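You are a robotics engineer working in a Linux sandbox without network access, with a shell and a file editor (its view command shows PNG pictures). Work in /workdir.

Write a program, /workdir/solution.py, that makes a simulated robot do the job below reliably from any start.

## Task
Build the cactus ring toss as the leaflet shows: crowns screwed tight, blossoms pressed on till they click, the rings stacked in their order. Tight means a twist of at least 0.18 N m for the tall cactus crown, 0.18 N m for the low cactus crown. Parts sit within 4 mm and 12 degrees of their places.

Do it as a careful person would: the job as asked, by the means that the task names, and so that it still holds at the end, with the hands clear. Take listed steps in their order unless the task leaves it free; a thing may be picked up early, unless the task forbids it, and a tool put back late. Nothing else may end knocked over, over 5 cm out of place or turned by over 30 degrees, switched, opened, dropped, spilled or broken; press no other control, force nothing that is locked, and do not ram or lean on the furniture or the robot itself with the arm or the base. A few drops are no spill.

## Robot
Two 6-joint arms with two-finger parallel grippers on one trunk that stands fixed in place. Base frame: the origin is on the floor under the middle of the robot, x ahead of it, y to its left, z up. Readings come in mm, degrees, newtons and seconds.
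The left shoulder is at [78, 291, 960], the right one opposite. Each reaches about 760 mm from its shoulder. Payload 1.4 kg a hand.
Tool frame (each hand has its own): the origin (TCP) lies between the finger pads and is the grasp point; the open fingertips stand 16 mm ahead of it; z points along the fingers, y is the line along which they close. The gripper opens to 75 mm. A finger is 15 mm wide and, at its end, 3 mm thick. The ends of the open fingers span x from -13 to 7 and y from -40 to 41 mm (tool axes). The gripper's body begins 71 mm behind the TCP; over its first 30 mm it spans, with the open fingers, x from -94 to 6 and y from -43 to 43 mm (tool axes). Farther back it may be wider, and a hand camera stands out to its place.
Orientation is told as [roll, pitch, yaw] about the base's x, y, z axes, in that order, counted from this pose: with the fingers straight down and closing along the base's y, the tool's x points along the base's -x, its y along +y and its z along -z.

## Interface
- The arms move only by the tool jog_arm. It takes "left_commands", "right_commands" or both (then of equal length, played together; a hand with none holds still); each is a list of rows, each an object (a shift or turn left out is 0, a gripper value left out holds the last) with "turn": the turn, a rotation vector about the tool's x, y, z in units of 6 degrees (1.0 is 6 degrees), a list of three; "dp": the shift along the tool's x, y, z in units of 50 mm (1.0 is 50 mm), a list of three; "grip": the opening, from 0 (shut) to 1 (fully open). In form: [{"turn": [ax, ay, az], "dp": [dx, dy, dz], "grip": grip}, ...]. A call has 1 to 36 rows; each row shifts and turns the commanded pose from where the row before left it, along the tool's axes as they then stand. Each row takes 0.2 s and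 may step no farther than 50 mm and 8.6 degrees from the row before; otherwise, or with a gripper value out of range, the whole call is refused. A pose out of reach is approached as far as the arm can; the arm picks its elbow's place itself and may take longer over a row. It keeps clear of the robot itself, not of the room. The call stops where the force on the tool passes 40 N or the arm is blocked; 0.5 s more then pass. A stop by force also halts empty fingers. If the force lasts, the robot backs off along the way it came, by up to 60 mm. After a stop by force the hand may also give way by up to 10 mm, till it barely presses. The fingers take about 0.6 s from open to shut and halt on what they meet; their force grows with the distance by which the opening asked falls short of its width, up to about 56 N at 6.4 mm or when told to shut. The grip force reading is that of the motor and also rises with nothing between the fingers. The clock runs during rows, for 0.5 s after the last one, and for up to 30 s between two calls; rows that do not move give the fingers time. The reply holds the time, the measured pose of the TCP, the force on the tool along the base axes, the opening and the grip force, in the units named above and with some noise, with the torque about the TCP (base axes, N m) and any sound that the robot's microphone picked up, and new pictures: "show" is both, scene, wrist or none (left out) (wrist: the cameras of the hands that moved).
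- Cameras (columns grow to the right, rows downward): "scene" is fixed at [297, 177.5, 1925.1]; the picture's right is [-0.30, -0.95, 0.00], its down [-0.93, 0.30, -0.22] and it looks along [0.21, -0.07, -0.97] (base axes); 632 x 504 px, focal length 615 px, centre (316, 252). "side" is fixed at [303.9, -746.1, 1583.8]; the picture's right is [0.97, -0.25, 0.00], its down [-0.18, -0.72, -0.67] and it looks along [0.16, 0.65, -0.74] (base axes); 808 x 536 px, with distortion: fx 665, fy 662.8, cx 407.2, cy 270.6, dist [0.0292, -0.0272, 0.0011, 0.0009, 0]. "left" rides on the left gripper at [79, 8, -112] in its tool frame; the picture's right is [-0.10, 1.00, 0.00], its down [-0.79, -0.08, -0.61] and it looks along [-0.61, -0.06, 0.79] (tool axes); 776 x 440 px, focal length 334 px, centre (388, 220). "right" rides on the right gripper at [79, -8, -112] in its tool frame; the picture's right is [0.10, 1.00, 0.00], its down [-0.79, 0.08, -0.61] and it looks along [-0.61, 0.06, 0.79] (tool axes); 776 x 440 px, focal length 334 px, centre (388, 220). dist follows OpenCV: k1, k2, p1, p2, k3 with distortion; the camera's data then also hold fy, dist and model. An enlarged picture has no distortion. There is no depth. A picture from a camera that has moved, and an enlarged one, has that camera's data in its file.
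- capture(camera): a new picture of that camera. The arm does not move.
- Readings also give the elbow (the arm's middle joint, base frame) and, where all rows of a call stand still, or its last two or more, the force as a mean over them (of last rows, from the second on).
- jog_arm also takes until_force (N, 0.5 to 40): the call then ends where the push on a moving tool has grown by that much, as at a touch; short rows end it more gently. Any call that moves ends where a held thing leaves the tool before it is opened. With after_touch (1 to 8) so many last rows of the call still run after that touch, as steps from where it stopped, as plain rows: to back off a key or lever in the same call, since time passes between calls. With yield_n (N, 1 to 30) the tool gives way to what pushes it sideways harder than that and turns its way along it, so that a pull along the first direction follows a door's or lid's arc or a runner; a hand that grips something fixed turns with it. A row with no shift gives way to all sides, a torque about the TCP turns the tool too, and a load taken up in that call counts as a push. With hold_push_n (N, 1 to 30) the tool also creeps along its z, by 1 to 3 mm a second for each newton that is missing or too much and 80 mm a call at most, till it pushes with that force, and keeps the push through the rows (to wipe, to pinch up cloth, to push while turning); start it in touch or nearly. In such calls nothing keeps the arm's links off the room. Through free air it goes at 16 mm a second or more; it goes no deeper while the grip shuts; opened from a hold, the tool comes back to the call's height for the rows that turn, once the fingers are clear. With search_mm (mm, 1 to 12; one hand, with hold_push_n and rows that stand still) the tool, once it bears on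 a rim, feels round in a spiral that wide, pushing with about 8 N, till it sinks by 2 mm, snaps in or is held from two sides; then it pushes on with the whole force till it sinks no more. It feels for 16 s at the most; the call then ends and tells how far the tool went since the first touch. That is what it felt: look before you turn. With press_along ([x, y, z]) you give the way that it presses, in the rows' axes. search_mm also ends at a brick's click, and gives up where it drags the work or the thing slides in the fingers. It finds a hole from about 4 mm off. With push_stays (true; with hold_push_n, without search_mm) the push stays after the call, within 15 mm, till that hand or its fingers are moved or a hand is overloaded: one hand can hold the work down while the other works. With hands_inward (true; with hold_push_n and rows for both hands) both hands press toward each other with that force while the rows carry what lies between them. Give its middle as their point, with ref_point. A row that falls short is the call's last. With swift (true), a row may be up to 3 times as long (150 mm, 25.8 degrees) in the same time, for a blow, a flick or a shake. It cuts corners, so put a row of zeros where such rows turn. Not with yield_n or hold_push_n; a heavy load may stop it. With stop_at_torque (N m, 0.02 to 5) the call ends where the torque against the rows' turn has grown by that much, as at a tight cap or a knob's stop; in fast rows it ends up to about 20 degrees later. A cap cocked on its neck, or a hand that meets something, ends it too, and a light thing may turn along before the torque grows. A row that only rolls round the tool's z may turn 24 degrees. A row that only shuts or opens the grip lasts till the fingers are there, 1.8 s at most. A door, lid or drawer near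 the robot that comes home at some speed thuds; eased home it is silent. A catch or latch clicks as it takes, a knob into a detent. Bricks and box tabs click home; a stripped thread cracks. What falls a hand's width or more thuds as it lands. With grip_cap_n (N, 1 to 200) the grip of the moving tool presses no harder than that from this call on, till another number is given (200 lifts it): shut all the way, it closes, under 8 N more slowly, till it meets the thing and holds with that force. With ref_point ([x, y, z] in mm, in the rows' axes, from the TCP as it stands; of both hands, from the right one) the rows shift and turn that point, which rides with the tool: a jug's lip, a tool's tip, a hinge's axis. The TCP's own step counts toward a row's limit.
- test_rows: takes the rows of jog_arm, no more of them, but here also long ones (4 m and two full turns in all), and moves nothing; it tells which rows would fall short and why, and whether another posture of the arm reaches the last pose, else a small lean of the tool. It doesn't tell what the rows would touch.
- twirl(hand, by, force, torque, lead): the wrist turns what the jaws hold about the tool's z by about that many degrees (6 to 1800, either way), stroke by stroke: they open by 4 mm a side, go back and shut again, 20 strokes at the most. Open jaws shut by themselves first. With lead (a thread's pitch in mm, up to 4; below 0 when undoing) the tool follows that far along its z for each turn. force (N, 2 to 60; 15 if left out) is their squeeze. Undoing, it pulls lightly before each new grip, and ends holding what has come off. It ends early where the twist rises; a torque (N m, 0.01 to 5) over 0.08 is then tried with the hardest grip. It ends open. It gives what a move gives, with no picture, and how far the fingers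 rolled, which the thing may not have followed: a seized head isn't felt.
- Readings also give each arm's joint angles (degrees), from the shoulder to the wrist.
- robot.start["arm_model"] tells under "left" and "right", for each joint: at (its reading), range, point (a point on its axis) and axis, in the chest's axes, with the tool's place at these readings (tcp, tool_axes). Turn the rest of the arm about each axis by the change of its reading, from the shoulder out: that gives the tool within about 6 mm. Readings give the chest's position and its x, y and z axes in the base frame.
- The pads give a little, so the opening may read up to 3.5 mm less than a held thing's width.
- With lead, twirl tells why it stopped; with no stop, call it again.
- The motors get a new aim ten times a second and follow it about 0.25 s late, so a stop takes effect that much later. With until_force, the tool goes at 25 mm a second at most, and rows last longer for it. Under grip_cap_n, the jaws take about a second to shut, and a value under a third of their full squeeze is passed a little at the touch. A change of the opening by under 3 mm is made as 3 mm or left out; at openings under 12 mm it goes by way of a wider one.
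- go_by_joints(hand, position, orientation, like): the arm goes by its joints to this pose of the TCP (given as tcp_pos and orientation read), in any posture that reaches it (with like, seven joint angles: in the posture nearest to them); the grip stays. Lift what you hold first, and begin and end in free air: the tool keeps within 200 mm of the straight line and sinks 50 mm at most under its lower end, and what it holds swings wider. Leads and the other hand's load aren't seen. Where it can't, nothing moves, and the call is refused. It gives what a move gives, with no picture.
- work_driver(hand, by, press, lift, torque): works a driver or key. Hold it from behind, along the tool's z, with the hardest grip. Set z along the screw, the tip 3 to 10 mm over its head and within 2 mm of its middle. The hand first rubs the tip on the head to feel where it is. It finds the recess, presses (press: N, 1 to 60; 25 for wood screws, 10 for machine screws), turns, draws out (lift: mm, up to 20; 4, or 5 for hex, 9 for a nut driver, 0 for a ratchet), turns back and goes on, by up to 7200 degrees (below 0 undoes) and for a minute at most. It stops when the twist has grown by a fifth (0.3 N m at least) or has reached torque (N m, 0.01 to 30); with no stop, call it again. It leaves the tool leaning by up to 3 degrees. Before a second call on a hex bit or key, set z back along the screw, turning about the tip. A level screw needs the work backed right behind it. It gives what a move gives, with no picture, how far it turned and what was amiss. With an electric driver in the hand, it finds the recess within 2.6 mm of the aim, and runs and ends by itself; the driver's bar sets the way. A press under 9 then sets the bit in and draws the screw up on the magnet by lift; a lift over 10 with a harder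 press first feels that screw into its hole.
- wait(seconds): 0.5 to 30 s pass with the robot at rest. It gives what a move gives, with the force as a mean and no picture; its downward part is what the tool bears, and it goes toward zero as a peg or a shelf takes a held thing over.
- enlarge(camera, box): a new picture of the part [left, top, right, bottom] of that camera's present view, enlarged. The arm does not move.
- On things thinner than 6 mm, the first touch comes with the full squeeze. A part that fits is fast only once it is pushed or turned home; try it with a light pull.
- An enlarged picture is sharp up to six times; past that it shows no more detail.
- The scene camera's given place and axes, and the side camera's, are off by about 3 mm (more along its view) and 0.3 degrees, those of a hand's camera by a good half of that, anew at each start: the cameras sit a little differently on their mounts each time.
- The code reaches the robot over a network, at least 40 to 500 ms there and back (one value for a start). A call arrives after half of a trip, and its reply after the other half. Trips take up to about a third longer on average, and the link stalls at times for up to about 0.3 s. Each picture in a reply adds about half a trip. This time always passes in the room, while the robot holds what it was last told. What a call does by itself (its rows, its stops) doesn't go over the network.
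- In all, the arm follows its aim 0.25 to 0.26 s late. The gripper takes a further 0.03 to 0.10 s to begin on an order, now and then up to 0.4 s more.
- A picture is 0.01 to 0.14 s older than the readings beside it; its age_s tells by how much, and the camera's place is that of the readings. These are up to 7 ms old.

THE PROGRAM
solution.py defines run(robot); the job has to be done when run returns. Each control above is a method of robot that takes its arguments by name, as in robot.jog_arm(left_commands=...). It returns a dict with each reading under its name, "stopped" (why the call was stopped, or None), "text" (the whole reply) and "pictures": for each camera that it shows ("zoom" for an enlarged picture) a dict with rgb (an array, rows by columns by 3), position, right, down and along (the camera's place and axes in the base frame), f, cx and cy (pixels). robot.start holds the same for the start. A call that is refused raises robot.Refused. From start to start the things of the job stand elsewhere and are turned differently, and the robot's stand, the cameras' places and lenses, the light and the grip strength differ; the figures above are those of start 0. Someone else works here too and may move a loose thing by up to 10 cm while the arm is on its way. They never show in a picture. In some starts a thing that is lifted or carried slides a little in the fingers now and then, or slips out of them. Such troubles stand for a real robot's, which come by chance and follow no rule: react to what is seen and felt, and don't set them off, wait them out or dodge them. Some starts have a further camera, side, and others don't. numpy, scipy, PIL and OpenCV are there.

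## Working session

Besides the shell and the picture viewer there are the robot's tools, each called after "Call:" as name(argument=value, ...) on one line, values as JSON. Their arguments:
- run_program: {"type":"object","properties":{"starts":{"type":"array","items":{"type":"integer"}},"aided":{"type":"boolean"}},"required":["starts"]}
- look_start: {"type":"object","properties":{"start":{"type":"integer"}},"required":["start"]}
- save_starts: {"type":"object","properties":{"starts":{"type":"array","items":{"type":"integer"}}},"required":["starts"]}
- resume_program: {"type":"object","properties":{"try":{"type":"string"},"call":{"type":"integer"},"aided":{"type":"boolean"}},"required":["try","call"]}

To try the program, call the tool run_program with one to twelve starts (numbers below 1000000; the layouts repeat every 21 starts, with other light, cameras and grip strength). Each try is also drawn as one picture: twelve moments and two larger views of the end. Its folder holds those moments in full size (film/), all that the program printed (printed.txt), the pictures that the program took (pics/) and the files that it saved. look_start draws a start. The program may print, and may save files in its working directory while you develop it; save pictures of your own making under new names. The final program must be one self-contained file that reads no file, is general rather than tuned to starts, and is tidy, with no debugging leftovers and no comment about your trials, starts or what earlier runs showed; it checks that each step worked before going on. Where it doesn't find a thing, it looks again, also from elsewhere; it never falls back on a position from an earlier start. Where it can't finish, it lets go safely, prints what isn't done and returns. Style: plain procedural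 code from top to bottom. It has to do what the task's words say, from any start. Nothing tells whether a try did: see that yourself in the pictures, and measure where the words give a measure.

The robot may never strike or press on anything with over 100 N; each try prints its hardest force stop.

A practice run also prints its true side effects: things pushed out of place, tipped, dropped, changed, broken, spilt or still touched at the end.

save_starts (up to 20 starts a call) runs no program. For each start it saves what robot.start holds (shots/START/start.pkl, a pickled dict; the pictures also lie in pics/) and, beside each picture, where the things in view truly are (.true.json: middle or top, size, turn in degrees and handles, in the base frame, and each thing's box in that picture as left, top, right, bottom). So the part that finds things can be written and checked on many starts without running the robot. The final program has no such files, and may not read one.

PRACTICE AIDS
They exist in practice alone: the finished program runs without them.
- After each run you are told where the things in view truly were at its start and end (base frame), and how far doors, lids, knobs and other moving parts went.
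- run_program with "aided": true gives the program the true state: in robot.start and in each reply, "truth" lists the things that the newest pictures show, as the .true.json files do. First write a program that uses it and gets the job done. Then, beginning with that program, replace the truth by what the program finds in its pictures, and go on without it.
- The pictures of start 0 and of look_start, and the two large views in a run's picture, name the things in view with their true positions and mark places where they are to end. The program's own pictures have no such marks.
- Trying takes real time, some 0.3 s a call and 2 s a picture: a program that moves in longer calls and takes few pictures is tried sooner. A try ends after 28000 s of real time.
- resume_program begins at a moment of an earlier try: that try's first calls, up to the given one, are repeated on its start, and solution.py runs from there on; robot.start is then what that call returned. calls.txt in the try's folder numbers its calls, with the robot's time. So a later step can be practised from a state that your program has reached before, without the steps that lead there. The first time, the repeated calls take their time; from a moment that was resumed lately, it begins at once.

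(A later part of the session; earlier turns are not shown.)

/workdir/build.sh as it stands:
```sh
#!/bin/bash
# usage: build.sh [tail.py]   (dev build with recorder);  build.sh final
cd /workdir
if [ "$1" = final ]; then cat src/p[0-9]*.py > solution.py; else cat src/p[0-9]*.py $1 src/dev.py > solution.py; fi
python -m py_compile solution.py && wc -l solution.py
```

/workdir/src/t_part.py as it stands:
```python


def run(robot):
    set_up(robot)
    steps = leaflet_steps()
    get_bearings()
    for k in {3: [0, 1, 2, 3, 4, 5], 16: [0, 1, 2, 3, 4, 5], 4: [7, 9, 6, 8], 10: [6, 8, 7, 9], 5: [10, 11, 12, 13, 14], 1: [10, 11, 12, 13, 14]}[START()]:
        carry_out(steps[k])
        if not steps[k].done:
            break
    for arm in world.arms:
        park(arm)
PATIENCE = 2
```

```bash
cd /workdir; cat src/p2_vision.py; cat src/dev.py src/hooks.py; cat tmp/lg.sh; cat tmp/dry.py
```

```text
# ---------------------------------------------------------------- pictures

HUES = ((WOOD, 245, 300, 0.19), (GREEN, 185, 231, 0.45), (LIME, 231, 258, 0.5), (YELLOW, 258, 277, 0.56),
        (YELLOW, 258, 284, 0.85), (ORANGE, 292, 325, 0.55), (ORANGE, 284, 325, 0.85), (RED, 340, 375, 0.55),
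        (PINK, 18, 55, 0.25), (BLUE, 115, 170, 0.45))


def square(size):
    return np.ones((size, size), np.uint8)


def sample(image, xy, how=cv2.INTER_LINEAR):
    xy = xy.astype(np.float32)
    return cv2.remap(image, xy[..., 0], xy[..., 1], how)


def filled(mask):
    contours = cv2.findContours(mask.astype(np.uint8), cv2.RETR_EXTERNAL, cv2.CHAIN_APPROX_SIMPLE)[0]
    return cv2.drawContours(np.zeros(mask.shape, np.uint8), contours, -1, 1, -1) > 0


def colour_labels(rgb, camera):
    """Name each pixel's colour, judged against the table's own tint in this camera."""
    logs = np.log(cv2.GaussianBlur(rgb, (0, 0), 0.8).astype(np.float32) + 4)
    u, v, light = logs[..., 0] - logs[..., 1], logs[..., 2] - logs[..., 1], logs[..., 1]
    vivid = ((u < -0.4) & ((v < -0.15) | (v > 0.3)) | (u > 0.9)) & (light > 3.2)
    vivid = cv2.morphologyEx(vivid.astype(np.uint8), cv2.MORPH_OPEN, square(5))
    top = cv2.dilate(vivid, square(31)) > cv2.dilate(vivid, square(13))
    top &= (u > 0.06) & (u < 0.36) & (np.abs(v) < 0.18) & (light > 4)
    tints = world.tints.setdefault(camera, [])
    if top.sum() > 1500:
        tints.append([np.median(u[top]), np.median(v[top])])
    u0, v0 = np.median(tints, axis=0) if tints else (0.2, 0.0)
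    u, v = u - u0, v - v0
    strength, hue = np.hypot(u, v), np.degrees(np.arctan2(v, u))
    labels = np.where((strength < 0.16) & (u > -0.105) & (light > 3.5), TABLE, OTHER).astype(np.uint8)
    table = (labels == TABLE).astype(np.float32)
    level = (cv2.blur(table * light, (61, 61)) + 0.05) / (cv2.blur(table, (61, 61)) + 0.01)
    labels[(u <= -0.105) & (u > -0.42) & (np.abs(v) < 0.2) & (light > level - 0.12)] = WHITE
    for colour, low, high, least in HUES:
        labels[((hue - low) % 360 < high - low) & (strength > least) & (light > 2.6)] = colour
    if camera == 'scene':
        # From afar the yellow blossom is as pale as wood, but it is small and bright.
        count, patches, boxes, _ = cv2.connectedComponentsWithStats(np.isin(labels, (WOOD, YELLOW)).astype(np.uint8))
        bright = (np.abs(hue + 89) < 8) & (strength > 0.36) & (light > level - 0.15)
        small = (np.bincount(patches[bright], minlength=count) > 0.25 * boxes[:, 4]) & (boxes[:, 2:4].max(1) < 80)
        labels[small[patches]] = YELLOW
    labels[filled(labels == GREEN) & (labels == OTHER)] = GREEN
    for petals in (PINK, YELLOW):
        labels[filled(labels == petals)] = petals
    return labels


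def camera_pose(picture):
    T = shift(picture['position'])
    T[:3, :3] = Rotation.from_matrix(np.column_stack([picture[k] for k in ('right', 'down', 'along')])).as_matrix()
    return T


def new_view(picture, camera, eye):
    labels = colour_labels(picture['rgb'], camera)
    return Record(camera=camera, eye=eye, rgb=picture['rgb'], labels=labels, outlines={}, f=picture['f'],
                  centre=np.array([picture['cx'], picture['cy']]) - 0.5)


def pixels(view, points):
    p = local(view.eye.T, points)
    return np.clip(view.centre + view.f * p[..., :2] / np.maximum(p[..., 2:], 1), -9999, 9999)


def in_picture(view, point, border=0.0):
    return (np.abs(pixels(view, point[None])[0] / view.rgb.shape[1::-1] - 0.5) < 0.5 - border).all()


def rays(view, xy):
    return unit(np.column_stack([(xy - view.centre) / view.f, np.ones(len(xy))])) @ view.eye.T[:3, :3].T


def at_height(view, xy, z):
    origin, d = view.eye.T[:3, 3], rays(view, xy)
    return origin + d * (z - origin[2]) / np.minimum(d[:, 2:], -1e-3)


def seen_labels(view, points):
    """The colours seen at these points; OTHER where the picture doesn't tell."""
    xy = pixels(view, points).reshape(-1, points.shape[-2], 2)
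    return sample(view.labels, xy, cv2.INTER_NEAREST).reshape(points.shape[:-1])


def paint(mask, view, centres, radii):
    depths = local(view.eye.T, centres)[:, 2]
    for xy, radius, depth in zip(pixels(view, centres), np.broadcast_to(radii, depths.shape), depths):
        if depth > 1.5 * radius:
            cv2.circle(mask, (int(xy[0]), int(xy[1])), int(radius * view.f / depth + 1), 1, -1)


def outline(view, colour):
    """Edge points of a colour to a fraction of a pixel, their outward normals and the colour outside."""
    if colour not in view.outlines:
        mask = cv2.morphologyEx((view.labels == colour).astype(np.uint8), cv2.MORPH_OPEN, square(3))
        contours = [c[::2, 0] for c in cv2.findContours(mask, cv2.RETR_LIST, cv2.CHAIN_APPROX_NONE)[0] if len(c) > 14]
        xy = np.vstack(contours + [np.zeros((0, 2), int)])[:30000]
        xy = xy[((xy > 4) & (xy < np.array(mask.shape[::-1]) - 5)).all(1)]
        if len(xy) == 0:
            view.outlines[colour] = xy, xy, np.zeros(0, int)
            return view.outlines[colour]
        soft = cv2.GaussianBlur(mask.astype(np.float32), (0, 0), 1.6)
        x, y = xy.T
        normals = unit(np.column_stack([soft[y, x - 1] - soft[y, x + 1], soft[y - 1, x] - soft[y + 1, x]]))
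        across = xy[:, None] + normals[:, None] * np.arange(-2.5, 3.6, 0.5)[:, None]
        tones = sample(view.rgb.astype(np.float32), across)
        tones -= 0.8 * tones.mean(2, keepdims=True)
        inner, outer = tones[:, :2].mean(1, keepdims=True), tones[:, -2:].mean(1, keepdims=True)
        share = ((tones - outer) * (inner - outer)).sum(2) / (((inner - outer) ** 2).sum(2) + 1e-6)
        edge = 0.5 * np.clip(share, 0, 1).sum(1) - 2.75
        beyond = sample(view.labels, across[:, -1:], cv2.INTER_NEAREST)[:, 0]
        view.outlines[colour] = xy + normals * edge[:, None], normals, beyond
    return view.outlines[colour]


# ---------------------------------------------------------------- fitting models to outlines

def graze(thing, origin, directions):
    """By how much each ray misses the thing (below 0: cuts into it), and where it comes nearest."""
    what = thing.kind
    start, d = local(thing.T, origin), directions @ thing.T[:3, :3]
    along = d @ (what.middle - start)
    offsets = np.linspace(-what.radius, what.radius, 40 if what.colour == WOOD else 14)
    for _ in range(4):
        tried = along[:, None] + offsets
        distance = what.shape(*(start[i] + tried * d[:, i:i + 1] for i in range(3)))
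        best = np.arange(len(d)), distance.argmin(1)
        along, offsets = tried[best], np.linspace(-1, 1, 7) * (offsets[1] - offsets[0])
    return distance[best], start + along[:, None] * d


def matches(view, things, gate):
    """For each thing, the outline points that lie nearer to it than to any other of its colour."""
    origin, found = view.eye.T[:3, 3], []
    for colour in {t.kind.colour for t in things}:
        xy, normals, beyond = outline(view, colour)
        d, least, tried = rays(view, xy), np.full(len(xy), np.inf), []
        keep = np.zeros(len(xy), bool)
        near = {}
        for thing in (t for t in things if t.kind.colour == colour):
            to = middle_of(thing) - origin
            near[thing] = np.flatnonzero((d @ to > 20) & (to @ to - (d @ to) ** 2 < (thing.kind.radius + gate) ** 2))
            keep[near[thing][::1 + len(near[thing]) // (400 if colour == WOOD else 110)]] = True
        for thing, index in near.items():
            index = index[keep[index]]
            if len(index) > 4:
                miss, points = graze(thing, origin, d[index])
                least[index] = np.minimum(least[index], miss)
                tried.append((thing, index, miss, points))
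        for thing, index, miss, points in tried:
            own = (miss <= least[index]) & (miss < gate)
            index, miss, points = index[own], miss[own], points[own]
            if len(index) > 4:
                out = slope(thing.kind.shape, points) @ thing.T[:3, :3].T
                out = unit(out - d[index] * (out * d[index]).sum(1, keepdims=True))
                points = placed(thing.T, points)
                found.append(Record(thing=thing, miss=miss, points=points, out=out, beyond=beyond[index],
                                    facing=((out @ view.eye.T[:3, :2]) * normals[index]).sum(1) > 0.5,
                                    pixel=norm(points - origin, axis=1) / view.f))
    return found


def fit(views, things, scales=(6, 4, 2.5, 1.5, 1, 0.6, 0.5), eyes=True, focus=None):
    """Move the things, and the cameras too, till the models agree with the outlines, above all near the focus."""
    nodes = list(things) + (list({id(v.eye): v.eye for v in views}.values()) if eyes else [])
    slots = {node: np.arange(6 * i, 6 * i + 6) for i, node in enumerate(nodes)}
    for scale in scales:
        ties = np.eye(6 * len(nodes))
        for thing in (t for t in things if t.carrier):
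            thing.expected = thing.carrier.T @ thing.seat
            if thing.carrier in slots:
                lever = np.radians(np.cross(np.eye(3), thing.T[:3, 3] - thing.carrier.T[:3, 3])).T
                ties[np.ix_(slots[thing], slots[thing.carrier])] = -np.eye(6) - np.pad(lever, ((0, 3), (3, 0)))
        springs = ties.T * np.concatenate([node.play ** -2.0 for node in nodes])
        H, pull = springs @ ties, springs @ np.concatenate([gap(node.T, node.expected) for node in nodes])
        for view in views:
            for m in matches(view, things, 3 * scale + 3):
                # An edge against the dark may be that of a shadow, on the table or on the thing itself.
                shady = (m.beyond == OTHER) & ((m.points[:, 2] < world.table + 5) | (m.miss < -0.3 * m.pixel - 0.2))
                weight = np.where(shady, 0.15, 1) * m.facing
                weight /= (1 + m.miss ** 2 / (scale ** 2 + m.pixel ** 2)) ** 2
                if focus is not None:
                    weight /= 1 + (norm(m.points - focus, axis=1) / 60) ** 2
                weight /= (0.04 + 0.25 * m.pixel ** 2 + 0.1 * scale ** 2) * (1 + weight.sum() / 25)
                movers = [(m.thing, -1)] + [(view.eye, 1)] * eyes
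                J = np.hstack([sign * np.hstack([m.out, np.radians(np.cross(m.points - node.T[:3, 3], m.out))])
                               for node, sign in movers])
                # The outline as a whole may come out a little fat or thin.
                swell, firmness = J.T @ weight, weight.sum() + 1 / (0.04 + 0.25 * m.pixel.mean() ** 2)
                slot = np.concatenate([slots[node] for node, _ in movers])
                H[np.ix_(slot, slot)] += J.T @ (J * weight[:, None]) - np.outer(swell, swell) / firmness
                pull[slot] += J.T @ (weight * m.miss) - swell * (weight @ m.miss) / firmness
        steps = -np.linalg.solve(H, pull)
        for node, slot in slots.items():
            node.T, node.firmness = nudged(node.T, steps[slot]), H[np.ix_(slot, slot)]
    for thing in things:
        thing.expected = nudged(thing.expected, gap(thing.T, thing.expected) * (thing.play > 5))


def spill(view, thing, rivals):
    """The share of the thing's rim past which its colour goes on, with no rival to account for it."""
    origin, middle = view.eye.T[:3, 3], middle_of(thing)
    grid = np.linspace(-1, 1, 24) * (thing.kind.radius + 10)
    points = middle + np.column_stack(combinations(grid, grid)) @ np.linalg.svd((middle - origin)[None])[2][1:]
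    d = unit(points - origin)
    miss = graze(thing, origin, d)[0] - 1.5 - 1.5 * norm(middle - origin) / view.f
    rim = (miss > 0) & (miss < thing.kind.radius / 5)
    d = d[rim & (seen_labels(view, points) == thing.kind.colour)]
    for rival in rivals:
        d = d[graze(rival, origin, d)[0] > 3] if len(d) else d
    return len(d) / (rim.sum() + 1)


def cover(view, thing):
    """The shares of the thing's place in the picture that show its colour, and that show bare ground."""
    labels = seen_labels(view, placed(thing.T, thing.kind.probes))
    own = labels == thing.kind.colour
    return own.mean(), np.mean(~own & ((labels == TABLE) | (labels == WOOD)))


def sharpness(view, thing):
    return 1 / (0.5 + norm(middle_of(thing) - view.eye.T[:3, 3]) / view.f)


def best_views(views, thing):
    """The four views that show the thing best, each from another place."""
    ranked = sorted(views, key=lambda v: sum(cover(v, thing)) ** 3 * sharpness(v, thing))
    last = {v.eye: v for v in ranked}
    return [v for v in ranked[::-1] if last[v.eye] is v][:4]


def agreement(views, thing):
    """How well the pictures bear the thing out (0 to 1), and how much of it they show (in whole views)."""
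    colour = thing.kind.colour
    ground = (TABLE,) if colour == WOOD else (TABLE, WOOD)
    rivals = [t for t in world.things if t.kind.colour == colour and t is not thing]
    total = shown = weights = 0.0
    for view in views:
        own, bare = cover(view, thing)
        if own + bare < 0.15:
            continue
        close = 0.0
        for m in matches(view, rivals + [thing], 8):
            if m.thing is thing:
                hit = m.facing / (1 + (m.miss ** 2 / (1 + 2 * m.pixel ** 2)) ** 2)
                stray = np.isin(m.beyond, ground) | (colour == WOOD) & (m.beyond == OTHER) & (m.miss < -3)
                close = hit.sum() / (np.maximum(hit, stray).sum() + 1)
        weight = (own + bare) ** 2 * sharpness(view, thing)
        if thing.kind.name.endswith('crown'):
            pin = placed(thing.T, np.array([[0, 0, thing.kind.height + 3]]))
            close *= 1 - 0.15 * (seen_labels(view, pin)[0] == TABLE)
        total += weight * close * own / (own + bare) * (1 - spill(view, thing, rivals))
        weights += weight
        shown += own + bare
    return total / (weights + 1e-9), shown


# ---------------------------------------------------------------- finding things

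PART_COLOURS = (GREEN, LIME, YELLOW, ORANGE, RED, PINK, BLUE, WHITE)
ANY_WAY = shift(np.zeros((500, 3)))
ANY_WAY[:, :3, :3] = Rotation.random(500, 1).as_matrix()


def ground_under(point):
    for thing in world.things:
        if thing.kind.colour == WOOD and thing.kind.shape(*local(thing.T, point)[:2], 6.0) < 0:
            return world.table + (BOARD_TOP if thing is world.board else RACK_TOP)
    return world.table


def explained(view, colour):
    mask = np.zeros(view.labels.shape, np.uint8)
    for thing in world.things:
        if thing.kind.colour == colour:
            paint(mask, view, placed(thing.T, thing.kind.skin[::7]), 4 + thing.kind.radius / 25)
    return mask


def guesses(view, seed, what, poses, count):
    """Slide the kind's silhouette over the picture near the seed, in each pose; the best fits first."""
    cells, cell = 80, max(2.4, what.radius / 22)
    origin = view.eye.T[:3, 3]
    axes = np.linalg.svd((seed - origin)[None])[2][1:]
    window = seed + (np.moveaxis(np.indices((cells, cells)), 0, -1) - cells // 2) * cell @ axes
    labels = seen_labels(view, window)
    own = labels == what.colour
    fresh = own & (sample(explained(view, what.colour), pixels(view, window), cv2.INTER_NEAREST) == 0)
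< truncated lines 294-313 >
...ount and all(norm(gap(T, U)[3:]) > 25 for _, U in best):
            best.append((score, T))
    return best


def merit(thing):
    """A small model can hide inside a big thing's outline, so size counts too."""
    return thing.score + thing.kind.radius / 300


def identify(views, view, seed, kinds):
    """The thing of these kinds that best explains the blob at the seed, judged in all the views."""
    def tried(what, T, play):
        thing = new_thing(what, T, play)
        fit(views, [thing], (4, 2.5, 1.5, 1, 0.6), eyes=False)
        thing.score, thing.shown = agreement(views, thing)
        thing.score -= 0.04 * (play is LEANING)
        return thing

    starts = []
    for what in kinds:
        for rest in what.rests:
            level = rest[2, 2] ** 2 > 0.999 and what.name not in ('board', 'rack', 'cactus arm')
            poses = turn(Z, np.arange(0, 360, 360 if level else 10)) @ rest
            starts += [(score + what.radius / 300, what, T) for score, T in guesses(view, seed, what, poses, 4)]
    starts.sort(key=lambda s: -s[0])
    starts = [s for s in starts[:12] if s[0] > max(0.15, starts[0][0] - 0.25)]
    if not starts:
        return None
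    views = best_views(views, new_thing(*starts[0][1:], RESTING))
    found = [tried(what, T, LEVEL if what.colour == WOOD else RESTING) for _, what, T in starts]
    best, limb = max(found, key=merit), KINDS['cactus arm']
    if best.score < 0.88 and best.kind.colour != WOOD:
        found += [tried(t.kind, t.T, LEANING) for t in sorted(found, key=merit)[-3:]]
        if limb in kinds and max(t.score for t in found) < 0.85:
            found += [tried(limb, T, LEANING) for _, T in guesses(view, seed, limb, ANY_WAY, 12)]
    return max(found, key=merit)


def on_table(point):
    """Whether a part could be there: before the robot, within reason, and not on the leaflet."""
    inside = 120 < point[0] < 950 and abs(point[1]) < 750
    return inside and all(fence.kind.solid(*local(fence.T, point)) > 0 for fence in world.fences)


def blobs(view, colour):
    """Points on the table where the view shows this colour and the map has nothing to account for it."""
    mask = ((view.labels == colour) & (explained(view, colour) == 0)).astype(np.uint8)
    mask = cv2.morphologyEx(mask, cv2.MORPH_CLOSE, square(3))
    depth = cv2.distanceTransform(mask, cv2.DIST_L2, 3)
    least, most = (14, 80) if colour == WOOD else (6, 32) if colour in (GREEN, LIME) else (2.5, 17)
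    _, patches, boxes, _ = cv2.connectedComponentsWithStats(mask)
    seeds = []
    for _ in range(60):
        _, width, _, xy = cv2.minMaxLoc(depth)
        if width < 1.3 or len(seeds) > 11:
            break
        point = at_height(view, np.array([xy], float), world.table + 12)[0]
        scale = view.f / norm(point - view.eye.T[:3, 3])
        patch = patches[xy[1], xy[0]]
        if colour == WHITE and not 30 < boxes[patch, 2:4].max() / scale < 130:
            depth[patches == patch] = 0
            continue
        cv2.circle(depth, xy, int(max(2 * width, (100 if colour == WOOD else 30) * scale, 8)), 0, -1)
        around = point + heading(np.arange(0, 360, 10)) * (110 if colour == WOOD else 50)
        whole = colour == WOOD or view is world.overview or np.mean([in_picture(view, p) for p in around]) > 0.85
        if least < width / scale < most and scale > 0.35 and whole and on_table(point):
            if np.mean(seen_labels(view, around) == TABLE) > 0.2 or ground_under(point) > world.table:
                seeds.append(point)
    return seeds


def lacking(colour, sure):
    """The kinds of this colour of which the map holds too few for sure."""
    found = [t.kind for t in world.things if t.score > sure or t.carrier]
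    return [k for k in KINDS.values() if k.colour == colour and found.count(k) < NUMBERS.get(k.name, 1)]


def discover(views, colours=PART_COLOURS):
    """Add to the map what the views show and it lacks."""
    for colour in colours:
        for view in views:
            for seed in blobs(view, colour):
                kinds = lacking(colour, 0.9 if colour == GREEN else 0.7)
                near = [t for t in world.things if t.kind.colour == colour]
                if kinds and all(graze(t, view.eye.T[:3, 3], rays(view, pixels(view, seed[None])))[0] > 2 for t in near):
                    thing = identify(views, view, seed, kinds)
                    if thing and thing.score > (0.4 if colour == GREEN else 0.55) and thing.shown > 0.45:
                        admit(thing)


def admit(thing):
    """Put a thing on the map, unless a better one fills its room or is the only one of its kind."""
    def clash(other):
        same = other.kind is thing.kind and thing.kind.colour != GREEN
        return same or np.mean(other.kind.shape(*local(other.T, placed(thing.T, thing.kind.probes)).T) < -2) > 0.15

    rivals = [t for t in world.things if clash(t)]
    if all(not t.carrier and merit(t) < merit(thing) for t in rivals):
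        world.things = [t for t in world.things if t not in rivals] + [thing]
        if thing.kind.name == 'board':
            world.board = thing




# ---- dev recorder
import builtins as _b, pickle as _pk, os as _os, time as _time, traceback as _tb, sys as _sys, re as _re
exec(open('/workdir/src/draw.py').read()); exec(open('/workdir/src/hooks.py').read())
_run = run
class _Rec:
    def __init__(s, robot):
        s.r = robot; s.Refused = robot.Refused; s.start = robot.start; s.f = open('rec.pkl', 'wb'); s.n = 0; s.put('start', {}, robot.start)
    def put(s, name, kw, r):
        c = dict(r)
        if c.get('pictures'):
            c['pictures'] = {k: {**p, 'rgb': cv2.imencode('.png', p['rgb'], [cv2.IMWRITE_PNG_COMPRESSION, 1])[1]} for k, p in c['pictures'].items()}
        _pk.dump((name, kw, c), s.f); s.f.flush()
    def __getattr__(s, name):
        def call(**kw):
            s.n += 1
            try: r = getattr(s.r, name)(**kw)
            except s.Refused as e:
                s.put(name, kw, {'refused': str(e)}); raise
            s.put(name, kw, r)
            odd = [l for l in r['text'].split('\n') if not _re.match(r'(t:|left_|right_|chest|left joints|right joints|taken|enlarged)', l)]
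            if odd and name == 'jog_arm': print('  SAYS', odd)
            return r
        return call
def print(*a):
    with open('log.txt', 'a') as f: _b.print('[%d t%.0f c%.0f]' % (world.robot.n, world.reply['t'], _time.process_time()), *a, file=f)
def run(robot):
    np.set_printoptions(precision=1, suppress=True, linewidth=200)
    try: _run(_Rec(robot))
    except Exception:
        print(_tb.format_exc()); _b.print(_tb.format_exc()[-300:])
    print('END', ' '.join(SUMMARY))
    _b.print(open('log.txt').read().strip().split('\n')[-1][:300])
# dev hooks: logging, overlays, world snapshots
import pickle as _pk, os as _os, io as _io
SUMMARY=[]; QUIET=False
def START(): return int(_os.getcwd().split('start')[-1].split('_')[0])
class _P(_pk.Pickler):
    def persistent_id(s,o):
        if o is world.robot: return ('robot',)
        if isinstance(o,Record) and 'solid' in o.__dict__: return ('kind',o.name) if 'name' in o.__dict__ else ('box',float(o.half[1]))
        if isinstance(o,Record) and 'labels' in o.__dict__: return ('none',)
        if isinstance(o,np.ndarray):
            for n in ('FIXED','RESTING','LEVEL','LEANING','MOUNTED'):
                if o is globals()[n]: return ('g',n)
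    def reducer_override(s,o):
        if isinstance(o,Record): return (dict,(),None,None,iter([('__r',1)]+list(o.__dict__.items())))
        return NotImplemented
def save_world(f,extra=None):
    d={k:v for k,v in world.__dict__.items() if k!='reply'}; d['t']=world.reply['t']
    _P(open(f,'wb')).dump((d,extra))
def load_world(f,robot):
    class U(_pk.Unpickler):
        def persistent_load(s,p):
            if p[0]=='robot': return robot
            if p[0]=='kind': return KINDS[p[1]]
            if p[0]=='g': return globals()[p[1]]
            if p[0]=='box': return Record(solid=lambda a,b,c,h=p[1]:box_distance(a-.15*c-110,b,c-150,[114,h,150]),middle=np.array([130,0,150]),half=np.array([140,p[1],150]))
    memo={}
    def conv(o):
        if isinstance(o,dict):
            if id(o) in memo: return memo[id(o)]
            if '__r' in o:
                r=memo[id(o)]=Record(); r.__dict__.update({k:conv(v) for k,v in o.items() if k!='__r'}); return r
            return {k:conv(v) for k,v in o.items()}
        if isinstance(o,(list,tuple)): return type(o)(conv(v) for v in o)
        return o
    raw=U(open(f,'rb')).load(); d,extra=conv(raw); world.__dict__.update(d); world.reply={'t':d['t']}
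    return extra
def crop(v,c,things,size=300,mm=150):
    xy=pixels(v,c[None])[0]; k=size/(mm*v.f/norm(c-v.eye.T[:3,3])); M=np.array([[k,0,size/2-k*xy[0]],[0,k,size/2-k*xy[1]]])
    w=Record(**v.__dict__); w.rgb=cv2.warpAffine(v.rgb,M,(size,size)); w.f=v.f*k; w.centre=k*v.centre+M[:,2]
    return draw(w,[t for t in things if norm(middle_of(t)-c)<mm/2+t.kind.radius])
def tyt(T): return 'y%.0f t%.0f s%.0f'%(bearing(T[:3,2]),np.degrees(np.arccos(-T[2,2])),np.degrees(np.arcsin(T[2,1])))
def wrap(name,before=None,after=None):
    f=globals()[name]
    def g(*a,**k):
        if before: before(*a,**k)
        r=f(*a,**k)
        if after: after(r,*a,**k)
        return r
    globals()[name]=g
def _fit_after(r,views,things,scales=None,eyes=True,focus=None):
    if focus is not None and not QUIET:
        _os.makedirs('o',exist_ok=True); vs=[v for v in views if v is not world.overview and in_picture(v,focus)]
        _pk.dump(([(v.camera,cv2.imencode('.jpg',v.rgb,[1,95])[1],v.f,v.centre,v.eye.T) for v in vs],[(t.kind.name,t.T,t.score) for t in things],focus),open('o/%04d.pkl'%world.robot.n,'wb'))
        print('   fit eyes',*[gap(v.eye.T,v.eye.expected) for v in views if v.camera!='scene'],things[0].kind.name,'%.2f'%agreement(views,things[0])[0])
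wrap('fit',after=_fit_after)
wrap('take',lambda w,ab:print(' take',w.arm.name,w.part.kind.name,middle_of(w.part),tyt(w.part.T@w.grip),'->','GOAL' if w.final else 'stage',w.to[:3,3],tyt(w.to@w.grip),'cost %.1f'%w.cost),
     lambda r,w,ab:print('   held',w.arm.opening))
def _sb(arm,*a): arm._g=arm.grasp
wrap('sight',_sb,lambda r,arm,focus,w=None:print('   sight slip',gap(arm.grasp,arm._g),'part-board',gap(inverse(world.board.T)@arm.held.T,np.eye(4))[:3],'up',arm.held.T[:2,2]*57.3,['%.2f'%agreement([v],world.board)[0] for v in r] if w else ''))
wrap('feel_round',after=lambda r,arm,place,w:print('   felt',gap(held_pose(arm),place)))
wrap('lower',after=lambda r,arm,place,wiggle=0:print('   lower to %.1f'%(place[2,3]-world.table),r,'lag',gap(held_pose(arm),place),'F',world.reply[arm.name+'_ft_force']))
wrap('check_seat',after=lambda r,step,part,spin,views:print('   seated',step.kind.name,gap(step.part.T,world.board.T@step.part.seat),'%.2f'%step.part.score))
wrap('stroke',after=lambda r,arm,start,centre,sweep,sq,pace:print('   stroke',sweep,sq,'twist',r,'board %.1f'%bearing(world.board.T[:3,0]),'z',[round(t.T[2,3]-world.table,1) for t in assembly() if 'crown' in t.kind.name]))
wrap('plan_strokes',after=lambda r,c:print(' strokes',r.arm.name,tyt(c.T@r.grip),r.sweep))
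wrap('read_hole',after=lambda r,v,t:print('   hole',middle_of(t),'%.1f'%r,'yaw %.1f'%wrapped(bearing(t.T[:3,0]),90)))
wrap('survey',after=lambda r:print(' survey',len(r),'things',len(world.things),'board',world.board and (world.board.T[:2,3],round(bearing(world.board.T[:3,0]),1)),[(t.kind.name,round(t.score,2)) for t in world.things if t.score<.8]))
wrap('press_home',after=lambda r,arm:print('   pressed',r))
def _gb(r):
    if not QUIET: save_world('w_map.pkl')
    print('BEARINGS table %.1f'%world.table,*[(a.offsets,gap(a.base,a.shoulder)) for a in world.arms])
wrap('get_bearings',after=_gb)
_ls=leaflet_steps
def leaflet_steps():
    global STEPS
    STEPS=_ls(); return STEPS
def _co(step):
    if not QUIET: save_world('w_%02d.pkl'%STEPS.index(step),(world.robot.n,STEPS))
    print('STEP',STEPS.index(step),step.kind.name)
wrap('carry_out',_co,lambda r,step:SUMMARY.append('%d%s%s'%(STEPS.index(step),'' if step.done else 'FAIL','!'*world.mishaps)))
#!/bin/bash
# lg.sh run_start [grep-v pattern]
sed 's/np.float64//g; s/array//g; s/  */ /g; s/\[ /[/g; s/ c[0-9]*\]/]/; s/ \]/]/g' /workdir/runs/$1/log.txt | cut -c1-${W:-190}
# kinematic dry run: perfect arms, no pictures.  usage: dry.py [-v] layouts...
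import os,glob
exec(open('tmp/pl.py').read().split("if __name__")[0])
VERB='-v' in sys.argv
H=open('src/hooks.py').read(); exec(H[:H.index('def _fit_after')])
_print=print
ROWS=[0,0]
def play(arm,rows,**o):
    ROWS[0]+=len(rows); ROWS[1]+=1+len(rows)//36; arm.q=arm.goal
    if 'grip' in rows[0]:
        arm.opening=rows[0]['grip']*75 or WIDTH[0]
    world.reply={'text':'click',arm.name+'_ft_torque':[0,0,TW[0]],'t':0}
WIDTH=[33]; TW=[0]
def hand_view(arm,point=None): return Record(eye=posed(tool_at(arm,arm.q)@arm.mount,FIXED),camera=arm.name)
def scene_view(p=None): return Record()
def fit(*a,**k): pass
def agreement(*a): return 1.,1.
def look_closer(*a): pass
def read_hole(*a): return 0
def trust_eye(*a): pass
_sg=sight
def sight(arm,f,w=None):
    r=_sg(arm,f,w); arm.held.T=held_pose(arm); return r
def follow_board(v): pass
def discover(*a): pass
def blobs(*a): return []
OUT=[]
def _t(w,ab):
    WIDTH[0]=w.width; OUT.append('%s%.0f'%(w.arm.name[0],np.degrees(np.arccos(-(w.part.T@w.grip)[2,2])))+('/%.0f'%np.degrees(np.arccos(-(w.to@w.grip)[2,2]))+('v%.0f'%(w.to[2,3]-world.table-STEP.height) if w.to[2,3]-world.table-STEP.height>4 else '') if w.final else '>'))
wrap('take',_t)
def _s(arm,start,centre,sweep,sq,pace):
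    WIDTH[0]=33; STEP.tot=getattr(STEP,'tot',0)+sweep; TW[0]=.4*(STEP.tot>1080)
wrap('stroke',_s)
wrap('plan_strokes',after=lambda r,c:OUT.append('[%s%.0f,%.0f]'%(r.arm.name[0],np.degrees(np.arccos(-(c.T@r.grip)[2,2])),r.sweep)))
def print(*a):
    OUT.append('{'+str(a[0]).split(': ')[-1][:22]+'}')
if os.path.exists('tmp/dryhook.py'): exec(open('tmp/dryhook.py').read())
PATIENCE=2
def setup(s):
    f=sorted(glob.glob('maps/%d_*.pkl'%s))
    setw(s); world.robot.Refused=KeyError
    if f: load_world(f[-1],world.robot)
    for t in world.things: t.keyed=False
    for a in world.arms: a.calibrated=True; a.q=a.goal
    return bool(f)
if __name__=='__main__':
  for s in [int(a) for a in sys.argv[1:] if a.isdigit()]:
    real=setup(s); t0=time.time(); OUT.clear(); ROWS[:]=0,0
    for k,STEP in enumerate(leaflet_steps()):
        OUT.append(' %d:'%k); carry_out(STEP)
        if not STEP.done:
            OUT.append('FAIL')
            for a in world.arms: a.held=a.escape=None
            if not STEP.part:
                part=[t for t in loose_parts() if t.kind is STEP.kind][0]; part.seat=shift([STEP.post,0,STEP.height])@turn(Z,STEP.turns[0]); part.T=world.board.T@part.seat; part.carrier=world.board
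    _print(s,'*'*real,'%.0f'%world.board.T[0,3],''.join(OUT),'| sim %.0fs cpu %.0fs'%(ROWS[0]*.2+ROWS[1]*.9,time.time()-t0),flush=True)
```

```bash
cd /workdir; ls runs | tail -30; cat tmp/ov.py tmp/rp.py tmp/rep.py
```

```text
009_start10
009_start3
010_start1
011_start1
011_start10
011_start3
012_start1
012_start10
012_start3
013_start1
014_start1
015_start1
016_start10
017_start0
017_start14
017_start15
017_start16
017_start17
017_start2
017_start3
017_start4
017_start5
017_start6
018_start3
019_start1
019_start10
019_start16
019_start3
019_start4
019_start5
# overlays: ov.py run_start [mm=150] n1 n2 ...
import sys,pickle,glob; sys.path[:0]=['src']; from replay import *
exec(code()); exec(open('src/draw.py').read()); H=open('src/hooks.py').read(); exec(H[:H.index('def tyt')])
ims=[]; mm=150; size=300; raw=lab=False; world.tints={}
for a in sys.argv[1:]:
    if a.startswith('mm='): mm=int(a[3:])
    elif a.startswith('px='): size=int(a[3:])
    elif a=='raw': raw=True
    elif a=='lab': lab=True
    elif 'start' in a: d=a
    else:
        vs,ts,c=pickle.load(open('runs/%s/o/%04d.pkl'%(d,int(a)),'rb'))
        ts=[new_thing(KINDS[n],T,FIXED) for n,T,s in ts]
        for cam,j,f,ce,T in vs:
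            im=crop(Record(rgb=cv2.imdecode(j,1),f=f,centre=ce,eye=Record(T=T)),c,[] if raw else ts,size,mm); im=im[::-1,::-1].copy() if cam!='scene' else im; cv2.putText(im,a+' '+cam,(2,size-4),0,.45,(255,255,255),1); ims.append(im)
            if lab:
                tf=glob.glob('runs/%s/w_map.pkl'%d)[0]; load_world(tf,None); L=PAL[colour_labels(cv2.imdecode(j,1),cam)][...,::-1].copy(); ims.append(crop(Record(rgb=L,f=f,centre=ce,eye=Record(T=T)),c,[],size,mm)[::-1,::-1])
sheet(ims,min(len(ims),1200//size))
# replay a step of a run with the run's own code:  exec this, then  R=replay('019_start4',7,stop,hooks)
import sys,pickle,glob,os; sys.path[:0]=['src','tmp']; from replay import *
def replay(d,k,stop=None,own=True,hooks=''):
    g=globals(); s=open('runs/%s/solution.py'%d).read() if own else code(); exec(s.split('# ---- dev recorder')[0],g)
    exec(open('src/draw.py').read(),g); H=open('src/hooks.py').read(); exec(H[:H.index('def _fit_after')],g)
    R=Replay(d,stop); g['R']=R; n,steps=load_world('runs/%s/w_%02d.pkl'%(d,k),R); R.n=n; g['STEPS']=steps; exec(hooks,g)
    try: carry_out(steps[k])
    except End as e: print('END',e)
def edit(f,*pairs):
    s=open('/workdir/src/'+f).read()
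    for a,b in zip(pairs[::2],pairs[1::2]):
        assert s.count(a)==1,(s.count(a),a); s=s.replace(a,b)
    open('/workdir/src/'+f,'w').write(s)
def swap(f,name,new):
    import re
    s=open('/workdir/src/'+f).read(); a=s.index('def '+name+'('); m=re.search(r'\n\n\n',s[a:]); b=a+m.start()+1 if m else len(s)
    open('/workdir/src/'+f,'w').write(s[:a]+new.lstrip('\n')+s[b:])
```

```bash
cd /workdir; ./build.sh src/t_part.py; cat tmp/pl.py | head -60
```

```text
1915 solution.py
exec(open('tmp/loose.py').read())
W={**pickle.load(open('tmp/W0.pkl','rb')),**pickle.load(open('tmp/W1.pkl','rb'))}
def setw(s):
    st=pickle.load(open(f'shots/{s}/start.pkl','rb')); set_up(Fake(st)); T,F,half=W[s]
    world.things=[new_thing(KINDS[n],P,RESTING) for n,P in T]; world.board=[t for t in world.things if t.kind.name=='board'][0]; world.back=world.board.T[:2,3]+[70,0]
    if half<200: F=shift(world.board.T[:3,3]+[115,0,0]); half=218
    world.fences=[new_thing(Record(solid=lambda a,b,c:box_distance(a-.15*c-110,b,c-150,[114, half, 150]),middle=np.array([130,0,150]),half=np.array([140,half,150])),F,FIXED)]
    world.field=cv2.convexHull(np.vstack([placed(t.T,t.kind.sparse)[:,:2] for t in world.things]).astype('f4'))
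def desc(w):
    T=w.to@w.grip; return '%s%.0f'%(w.arm.name[0],np.degrees(np.arccos(-T[2,2])))
if __name__=='__main__':
  for s in map(int,sys.argv[1:]):
    setw(s); out=[]; t0=time.time()
    for k,step in enumerate(leaflet_steps()):
        parts=[t for t in loose_parts() if t.kind is step.kind]; o=''
        for _ in range(4):
            w=plan(step,parts)
            if w is None:
                part=parts[0]; ng=sum(len(g.cost) for g in goal_options(step)); npk=len(start_options(part).cost)
                d=min(norm((middle_of(part)-a.base[:3,3])[:2]) for a in world.arms)
                o+='NO(g%d,p%d,%.0f)'%(ng,npk,d); break
            part=w.part; o+=desc(w)
            if w.final: o+='/%.0f'%w.cost+('v%.0f'%(w.to[2,3]-720-step.height) if w.to[2,3]-720-step.height>4 else ''); break
            o+='>'; part.T=w.to; parts=[part]
        part.T=world.board.T@shift([step.post,0,step.height])@turn(Z,step.turns[0]); part.carrier=world.board; out.append(o)
    print(s,'%.0f'%world.board.T[0,3],' '.join(out[:2]),'|A',' '.join(out[2:6]),'|C',' '.join(out[6:8]),'|B',' '.join(out[8:10]),'|',' '.join(out[10:]),'%.0fs'%(time.time()-t0),flush=True)
```

Call:
run_program(starts=[3,10,4])

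```text
start 3: the program ran to its end; ended at 277 s after 119 calls; force stops 0; side effects: toss long1 is still touched; picture: runs/020_start3/film.png
truly, at the start (base frame, mm): game board middle [613.0, 40.0, 795.0], turned -96.0 degrees; long trunk piece middle [457.0, 105.0, 740.0], turned 102.0 degrees; cactus arm middle [665.0, 290.0, 746.0], turned 71.0 degrees; short trunk piece middle [476.0, -75.0, 731.0], turned -152.0 degrees; cactus arm middle [321.0, 281.0, 734.0], turned 49.0 degrees; long trunk piece middle [361.0, 38.0, 740.0], turned 152.0 degrees; cactus arm middle [723.0, 348.0, 746.0], turned -67.0 degrees; barrel cactus middle [378.0, 114.0, 752.0], turned -114.0 degrees; toss ring middle [431.0, -315.0, 725.0], turned -17.0 degrees; toss ring middle [550.0, -263.0, 725.0], turned 159.0 degrees; toss ring middle [469.0, -152.0, 725.0], turned -69.0 degrees; toss ring middle [653.0, -404.0, 725.0], turned 85.0 degrees; tall cactus crown middle [374.0, -162.0, 737.0], turned -36.0 degrees; cactus blossom middle [353.0, -43.0, 727.0], turned -129.0 degrees; low cactus crown middle [459.0, 34.0, 737.0], turned -18.0 degrees; cactus blossom middle [481.0, 187.0, 727.0], turned 92.0 degrees
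truly, at the end (base frame, mm): game board middle [613.0, 40.0, 795.0], turned -96.0 degrees; long trunk piece middle [212.0, 540.0, 1020.0], turned 157.0 degrees; cactus arm middle [665.0, 290.0, 746.0], turned 71.0 degrees; short trunk piece middle [476.0, -75.0, 731.0], turned -152.0 degrees; cactus arm middle [321.0, 281.0, 734.0], turned 49.0 degrees; long trunk piece middle [361.0, 38.0, 740.0], turned 152.0 degrees; cactus arm middle [723.0, 348.0, 746.0], turned -67.0 degrees; barrel cactus middle [378.0, 114.0, 752.0], turned -114.0 degrees; toss ring middle [431.0, -315.0, 725.0], turned -17.0 degrees; toss ring middle [550.0, -263.0, 725.0], turned 159.0 degrees; toss ring middle [469.0, -152.0, 725.0], turned -69.0 degrees; toss ring middle [653.0, -404.0, 725.0], turned 85.0 degrees; tall cactus crown middle [374.0, -162.0, 737.0], turned -36.0 degrees; cactus blossom middle [353.0, -43.0, 727.0], turned -129.0 degrees; low cactus crown middle [459.0, 34.0, 737.0], turned -18.0 degrees; cactus blossom middle [481.0, 187.0, 727.0], turned 92.0 degrees
[119 t277 c59] END 0FAIL!!!

start 10: the program ran to its end; ended at 340 s after 127 calls; force stops 0; side effects: toss tall crown is still touched; picture: runs/020_start10/film.png
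truly, at the start (base frame, mm): game board middle [533.0, 18.0, 795.0], turned -90.0 degrees; long trunk piece middle [374.0, -28.0, 740.0], turned 89.0 degrees; cactus arm middle [622.0, 298.0, 734.0], turned 77.0 degrees; short trunk piece middle [296.0, 268.0, 731.0], turned 91.0 degrees; cactus arm middle [475.0, 273.0, 763.0], turned -90.0 degrees; long trunk piece middle [245.0, -268.0, 740.0], turned 5.0 degrees; cactus arm middle [424.0, 467.0, 734.0], turned -19.0 degrees; barrel cactus middle [553.0, 390.0, 752.0], turned 159.0 degrees; toss ring middle [493.0, -228.0, 725.0], turned -171.0 degrees; toss ring middle [367.0, -256.0, 725.0], turned -29.0 degrees; toss ring middle [555.0, -415.0, 725.0], turned -94.0 degrees; toss ring middle [375.0, -355.0, 725.0], turned -56.0 degrees; tall cactus crown middle [360.0, -171.0, 737.0], turned 84.0 degrees; cactus blossom middle [393.0, 160.0, 727.0], turned -103.0 degrees; low cactus crown middle [260.0, -19.0, 737.0], turned -104.0 degrees; cactus blossom middle [430.0, 48.0, 727.0], turned -98.0 degrees
truly, at the end (base frame, mm): game board middle [533.0, 18.0, 795.0], turned -90.0 degrees; long trunk piece middle [374.0, -28.0, 740.0], turned 89.0 degrees; cactus arm middle [622.0, 298.0, 734.0], turned 77.0 degrees; short trunk piece middle [296.0, 268.0, 731.0], turned 91.0 degrees; cactus arm middle [475.0, 273.0, 763.0], turned -90.0 degrees; long trunk piece middle [245.0, -268.0, 740.0], turned 5.0 degrees; cactus arm middle [424.0, 467.0, 734.0], turned -19.0 degrees; barrel cactus middle [553.0, 390.0, 752.0], turned 159.0 degrees; toss ring middle [493.0, -228.0, 725.0], turned -171.0 degrees; toss ring middle [367.0, -256.0, 725.0], turned -29.0 degrees; toss ring middle [555.0, -415.0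, 725.0], turned -94.0 degrees; toss ring middle [375.0, -355.0, 725.0], turned -56.0 degrees; tall cactus crown middle [219.0, 559.0, 1030.0], turned -87.0 degrees; cactus blossom middle [393.0, 160.0, 727.0], turned -103.0 degrees; low cactus crown middle [260.0, -19.0, 737.0], turned -104.0 degrees; cactus blossom middle [430.0, 48.0, 727.0], turned -98.0 degrees
[127 t340 c70] END 6FAIL!!!

start 4: the program ran to its end; ended at 731 s after 312 calls; force stops 0; side effects: toss yellow blossom is still touched; picture: runs/020_start4/film.png
truly, at the start (base frame, mm): game board middle [685.0, 97.0, 795.0], turned -90.0 degrees; long trunk piece middle [410.0, 356.0, 740.0], turned 7.0 degrees; cactus arm middle [556.0, 371.0, 746.0], turned 157.0 degrees; short trunk piece middle [486.0, 151.0, 731.0], turned -103.0 degrees; cactus arm middle [787.0, 308.0, 734.0], turned 50.0 degrees; long trunk piece middle [500.0, 89.0, 740.0], turned 59.0 degrees; cactus arm middle [534.0, 191.0, 734.0], turned 159.0 degrees; barrel cactus middle [474.0, 18.0, 752.0], turned 77.0 degrees; toss ring middle [743.0, -220.0, 725.0], turned 161.0 degrees; toss ring middle [456.0, -90.0, 725.0], turned -105.0 degrees; toss ring middle [545.0, -300.0, 725.0], turned -18.0 degrees; toss ring middle [586.0, -186.0, 725.0], turned -24.0 degrees; tall cactus crown middle [404.0, 85.0, 737.0], turned -100.0 degrees; cactus blossom middle [417.0, 271.0, 727.0], turned -50.0 degrees; low cactus crown middle [556.0, -102.0, 737.0], turned -17.0 degrees; cactus blossom middle [586.0, -27.0, 727.0], turned 175.0 degrees
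truly, at the end (base frame, mm): game board middle [685.0, 96.0, 795.0], turned -90.0 degrees; long trunk piece middle [410.0, 356.0, 740.0], turned 7.0 degrees; cactus arm middle [556.0, 371.0, 746.0], turned 157.0 degrees; short trunk piece middle [486.0, 151.0, 731.0], turned -103.0 degrees; cactus arm middle [787.0, 308.0, 734.0], turned 50.0 degrees; long trunk piece middle [500.0, 89.0, 740.0], turned 59.0 degrees; cactus arm middle [534.0, 191.0, 734.0], turned 159.0 degrees; barrel cactus middle [474.0, 18.0, 752.0], turned 77.0 degrees; toss ring middle [743.0, -220.0, 725.0], turned 161.0 degrees; toss ring middle [456.0, -90.0, 725.0], turned -105.0 degrees; toss ring middle [545.0, -300.0, 725.0], turned -18.0 degrees; toss ring middle [586.0, -186.0, 725.0], turned -24.0 degrees; tall cactus crown middle [404.0, 85.0, 737.0], turned -100.0 degrees; cactus blossom middle [417.0, 271.0, 727.0], turned -50.0 degrees; low cactus crown middle [685.0, 81.0, 830.0], turned 149.0 degrees; cactus blossom middle [215.0, 554.0, 1025.0], turned -71.0 degrees
* arm.side, 10)))
    ~~~~~~^^^^^^^^^^^^^^^^^^^^^^^^^^^^^^^^^^^^^^^^^^^^^^^^^^^^^^^^^^^^^^^^^^^^^^^^^^^^^^^^^^^^^^^^^^^
  File "solution.py", line 1003, in travel
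    raise Trouble('the %s arm did not get where it was sent' % arm.name)
<run_path>.Trouble: the right arm did not get where it was sent

[312 t731 c65] END 7 9FAIL!!!
```

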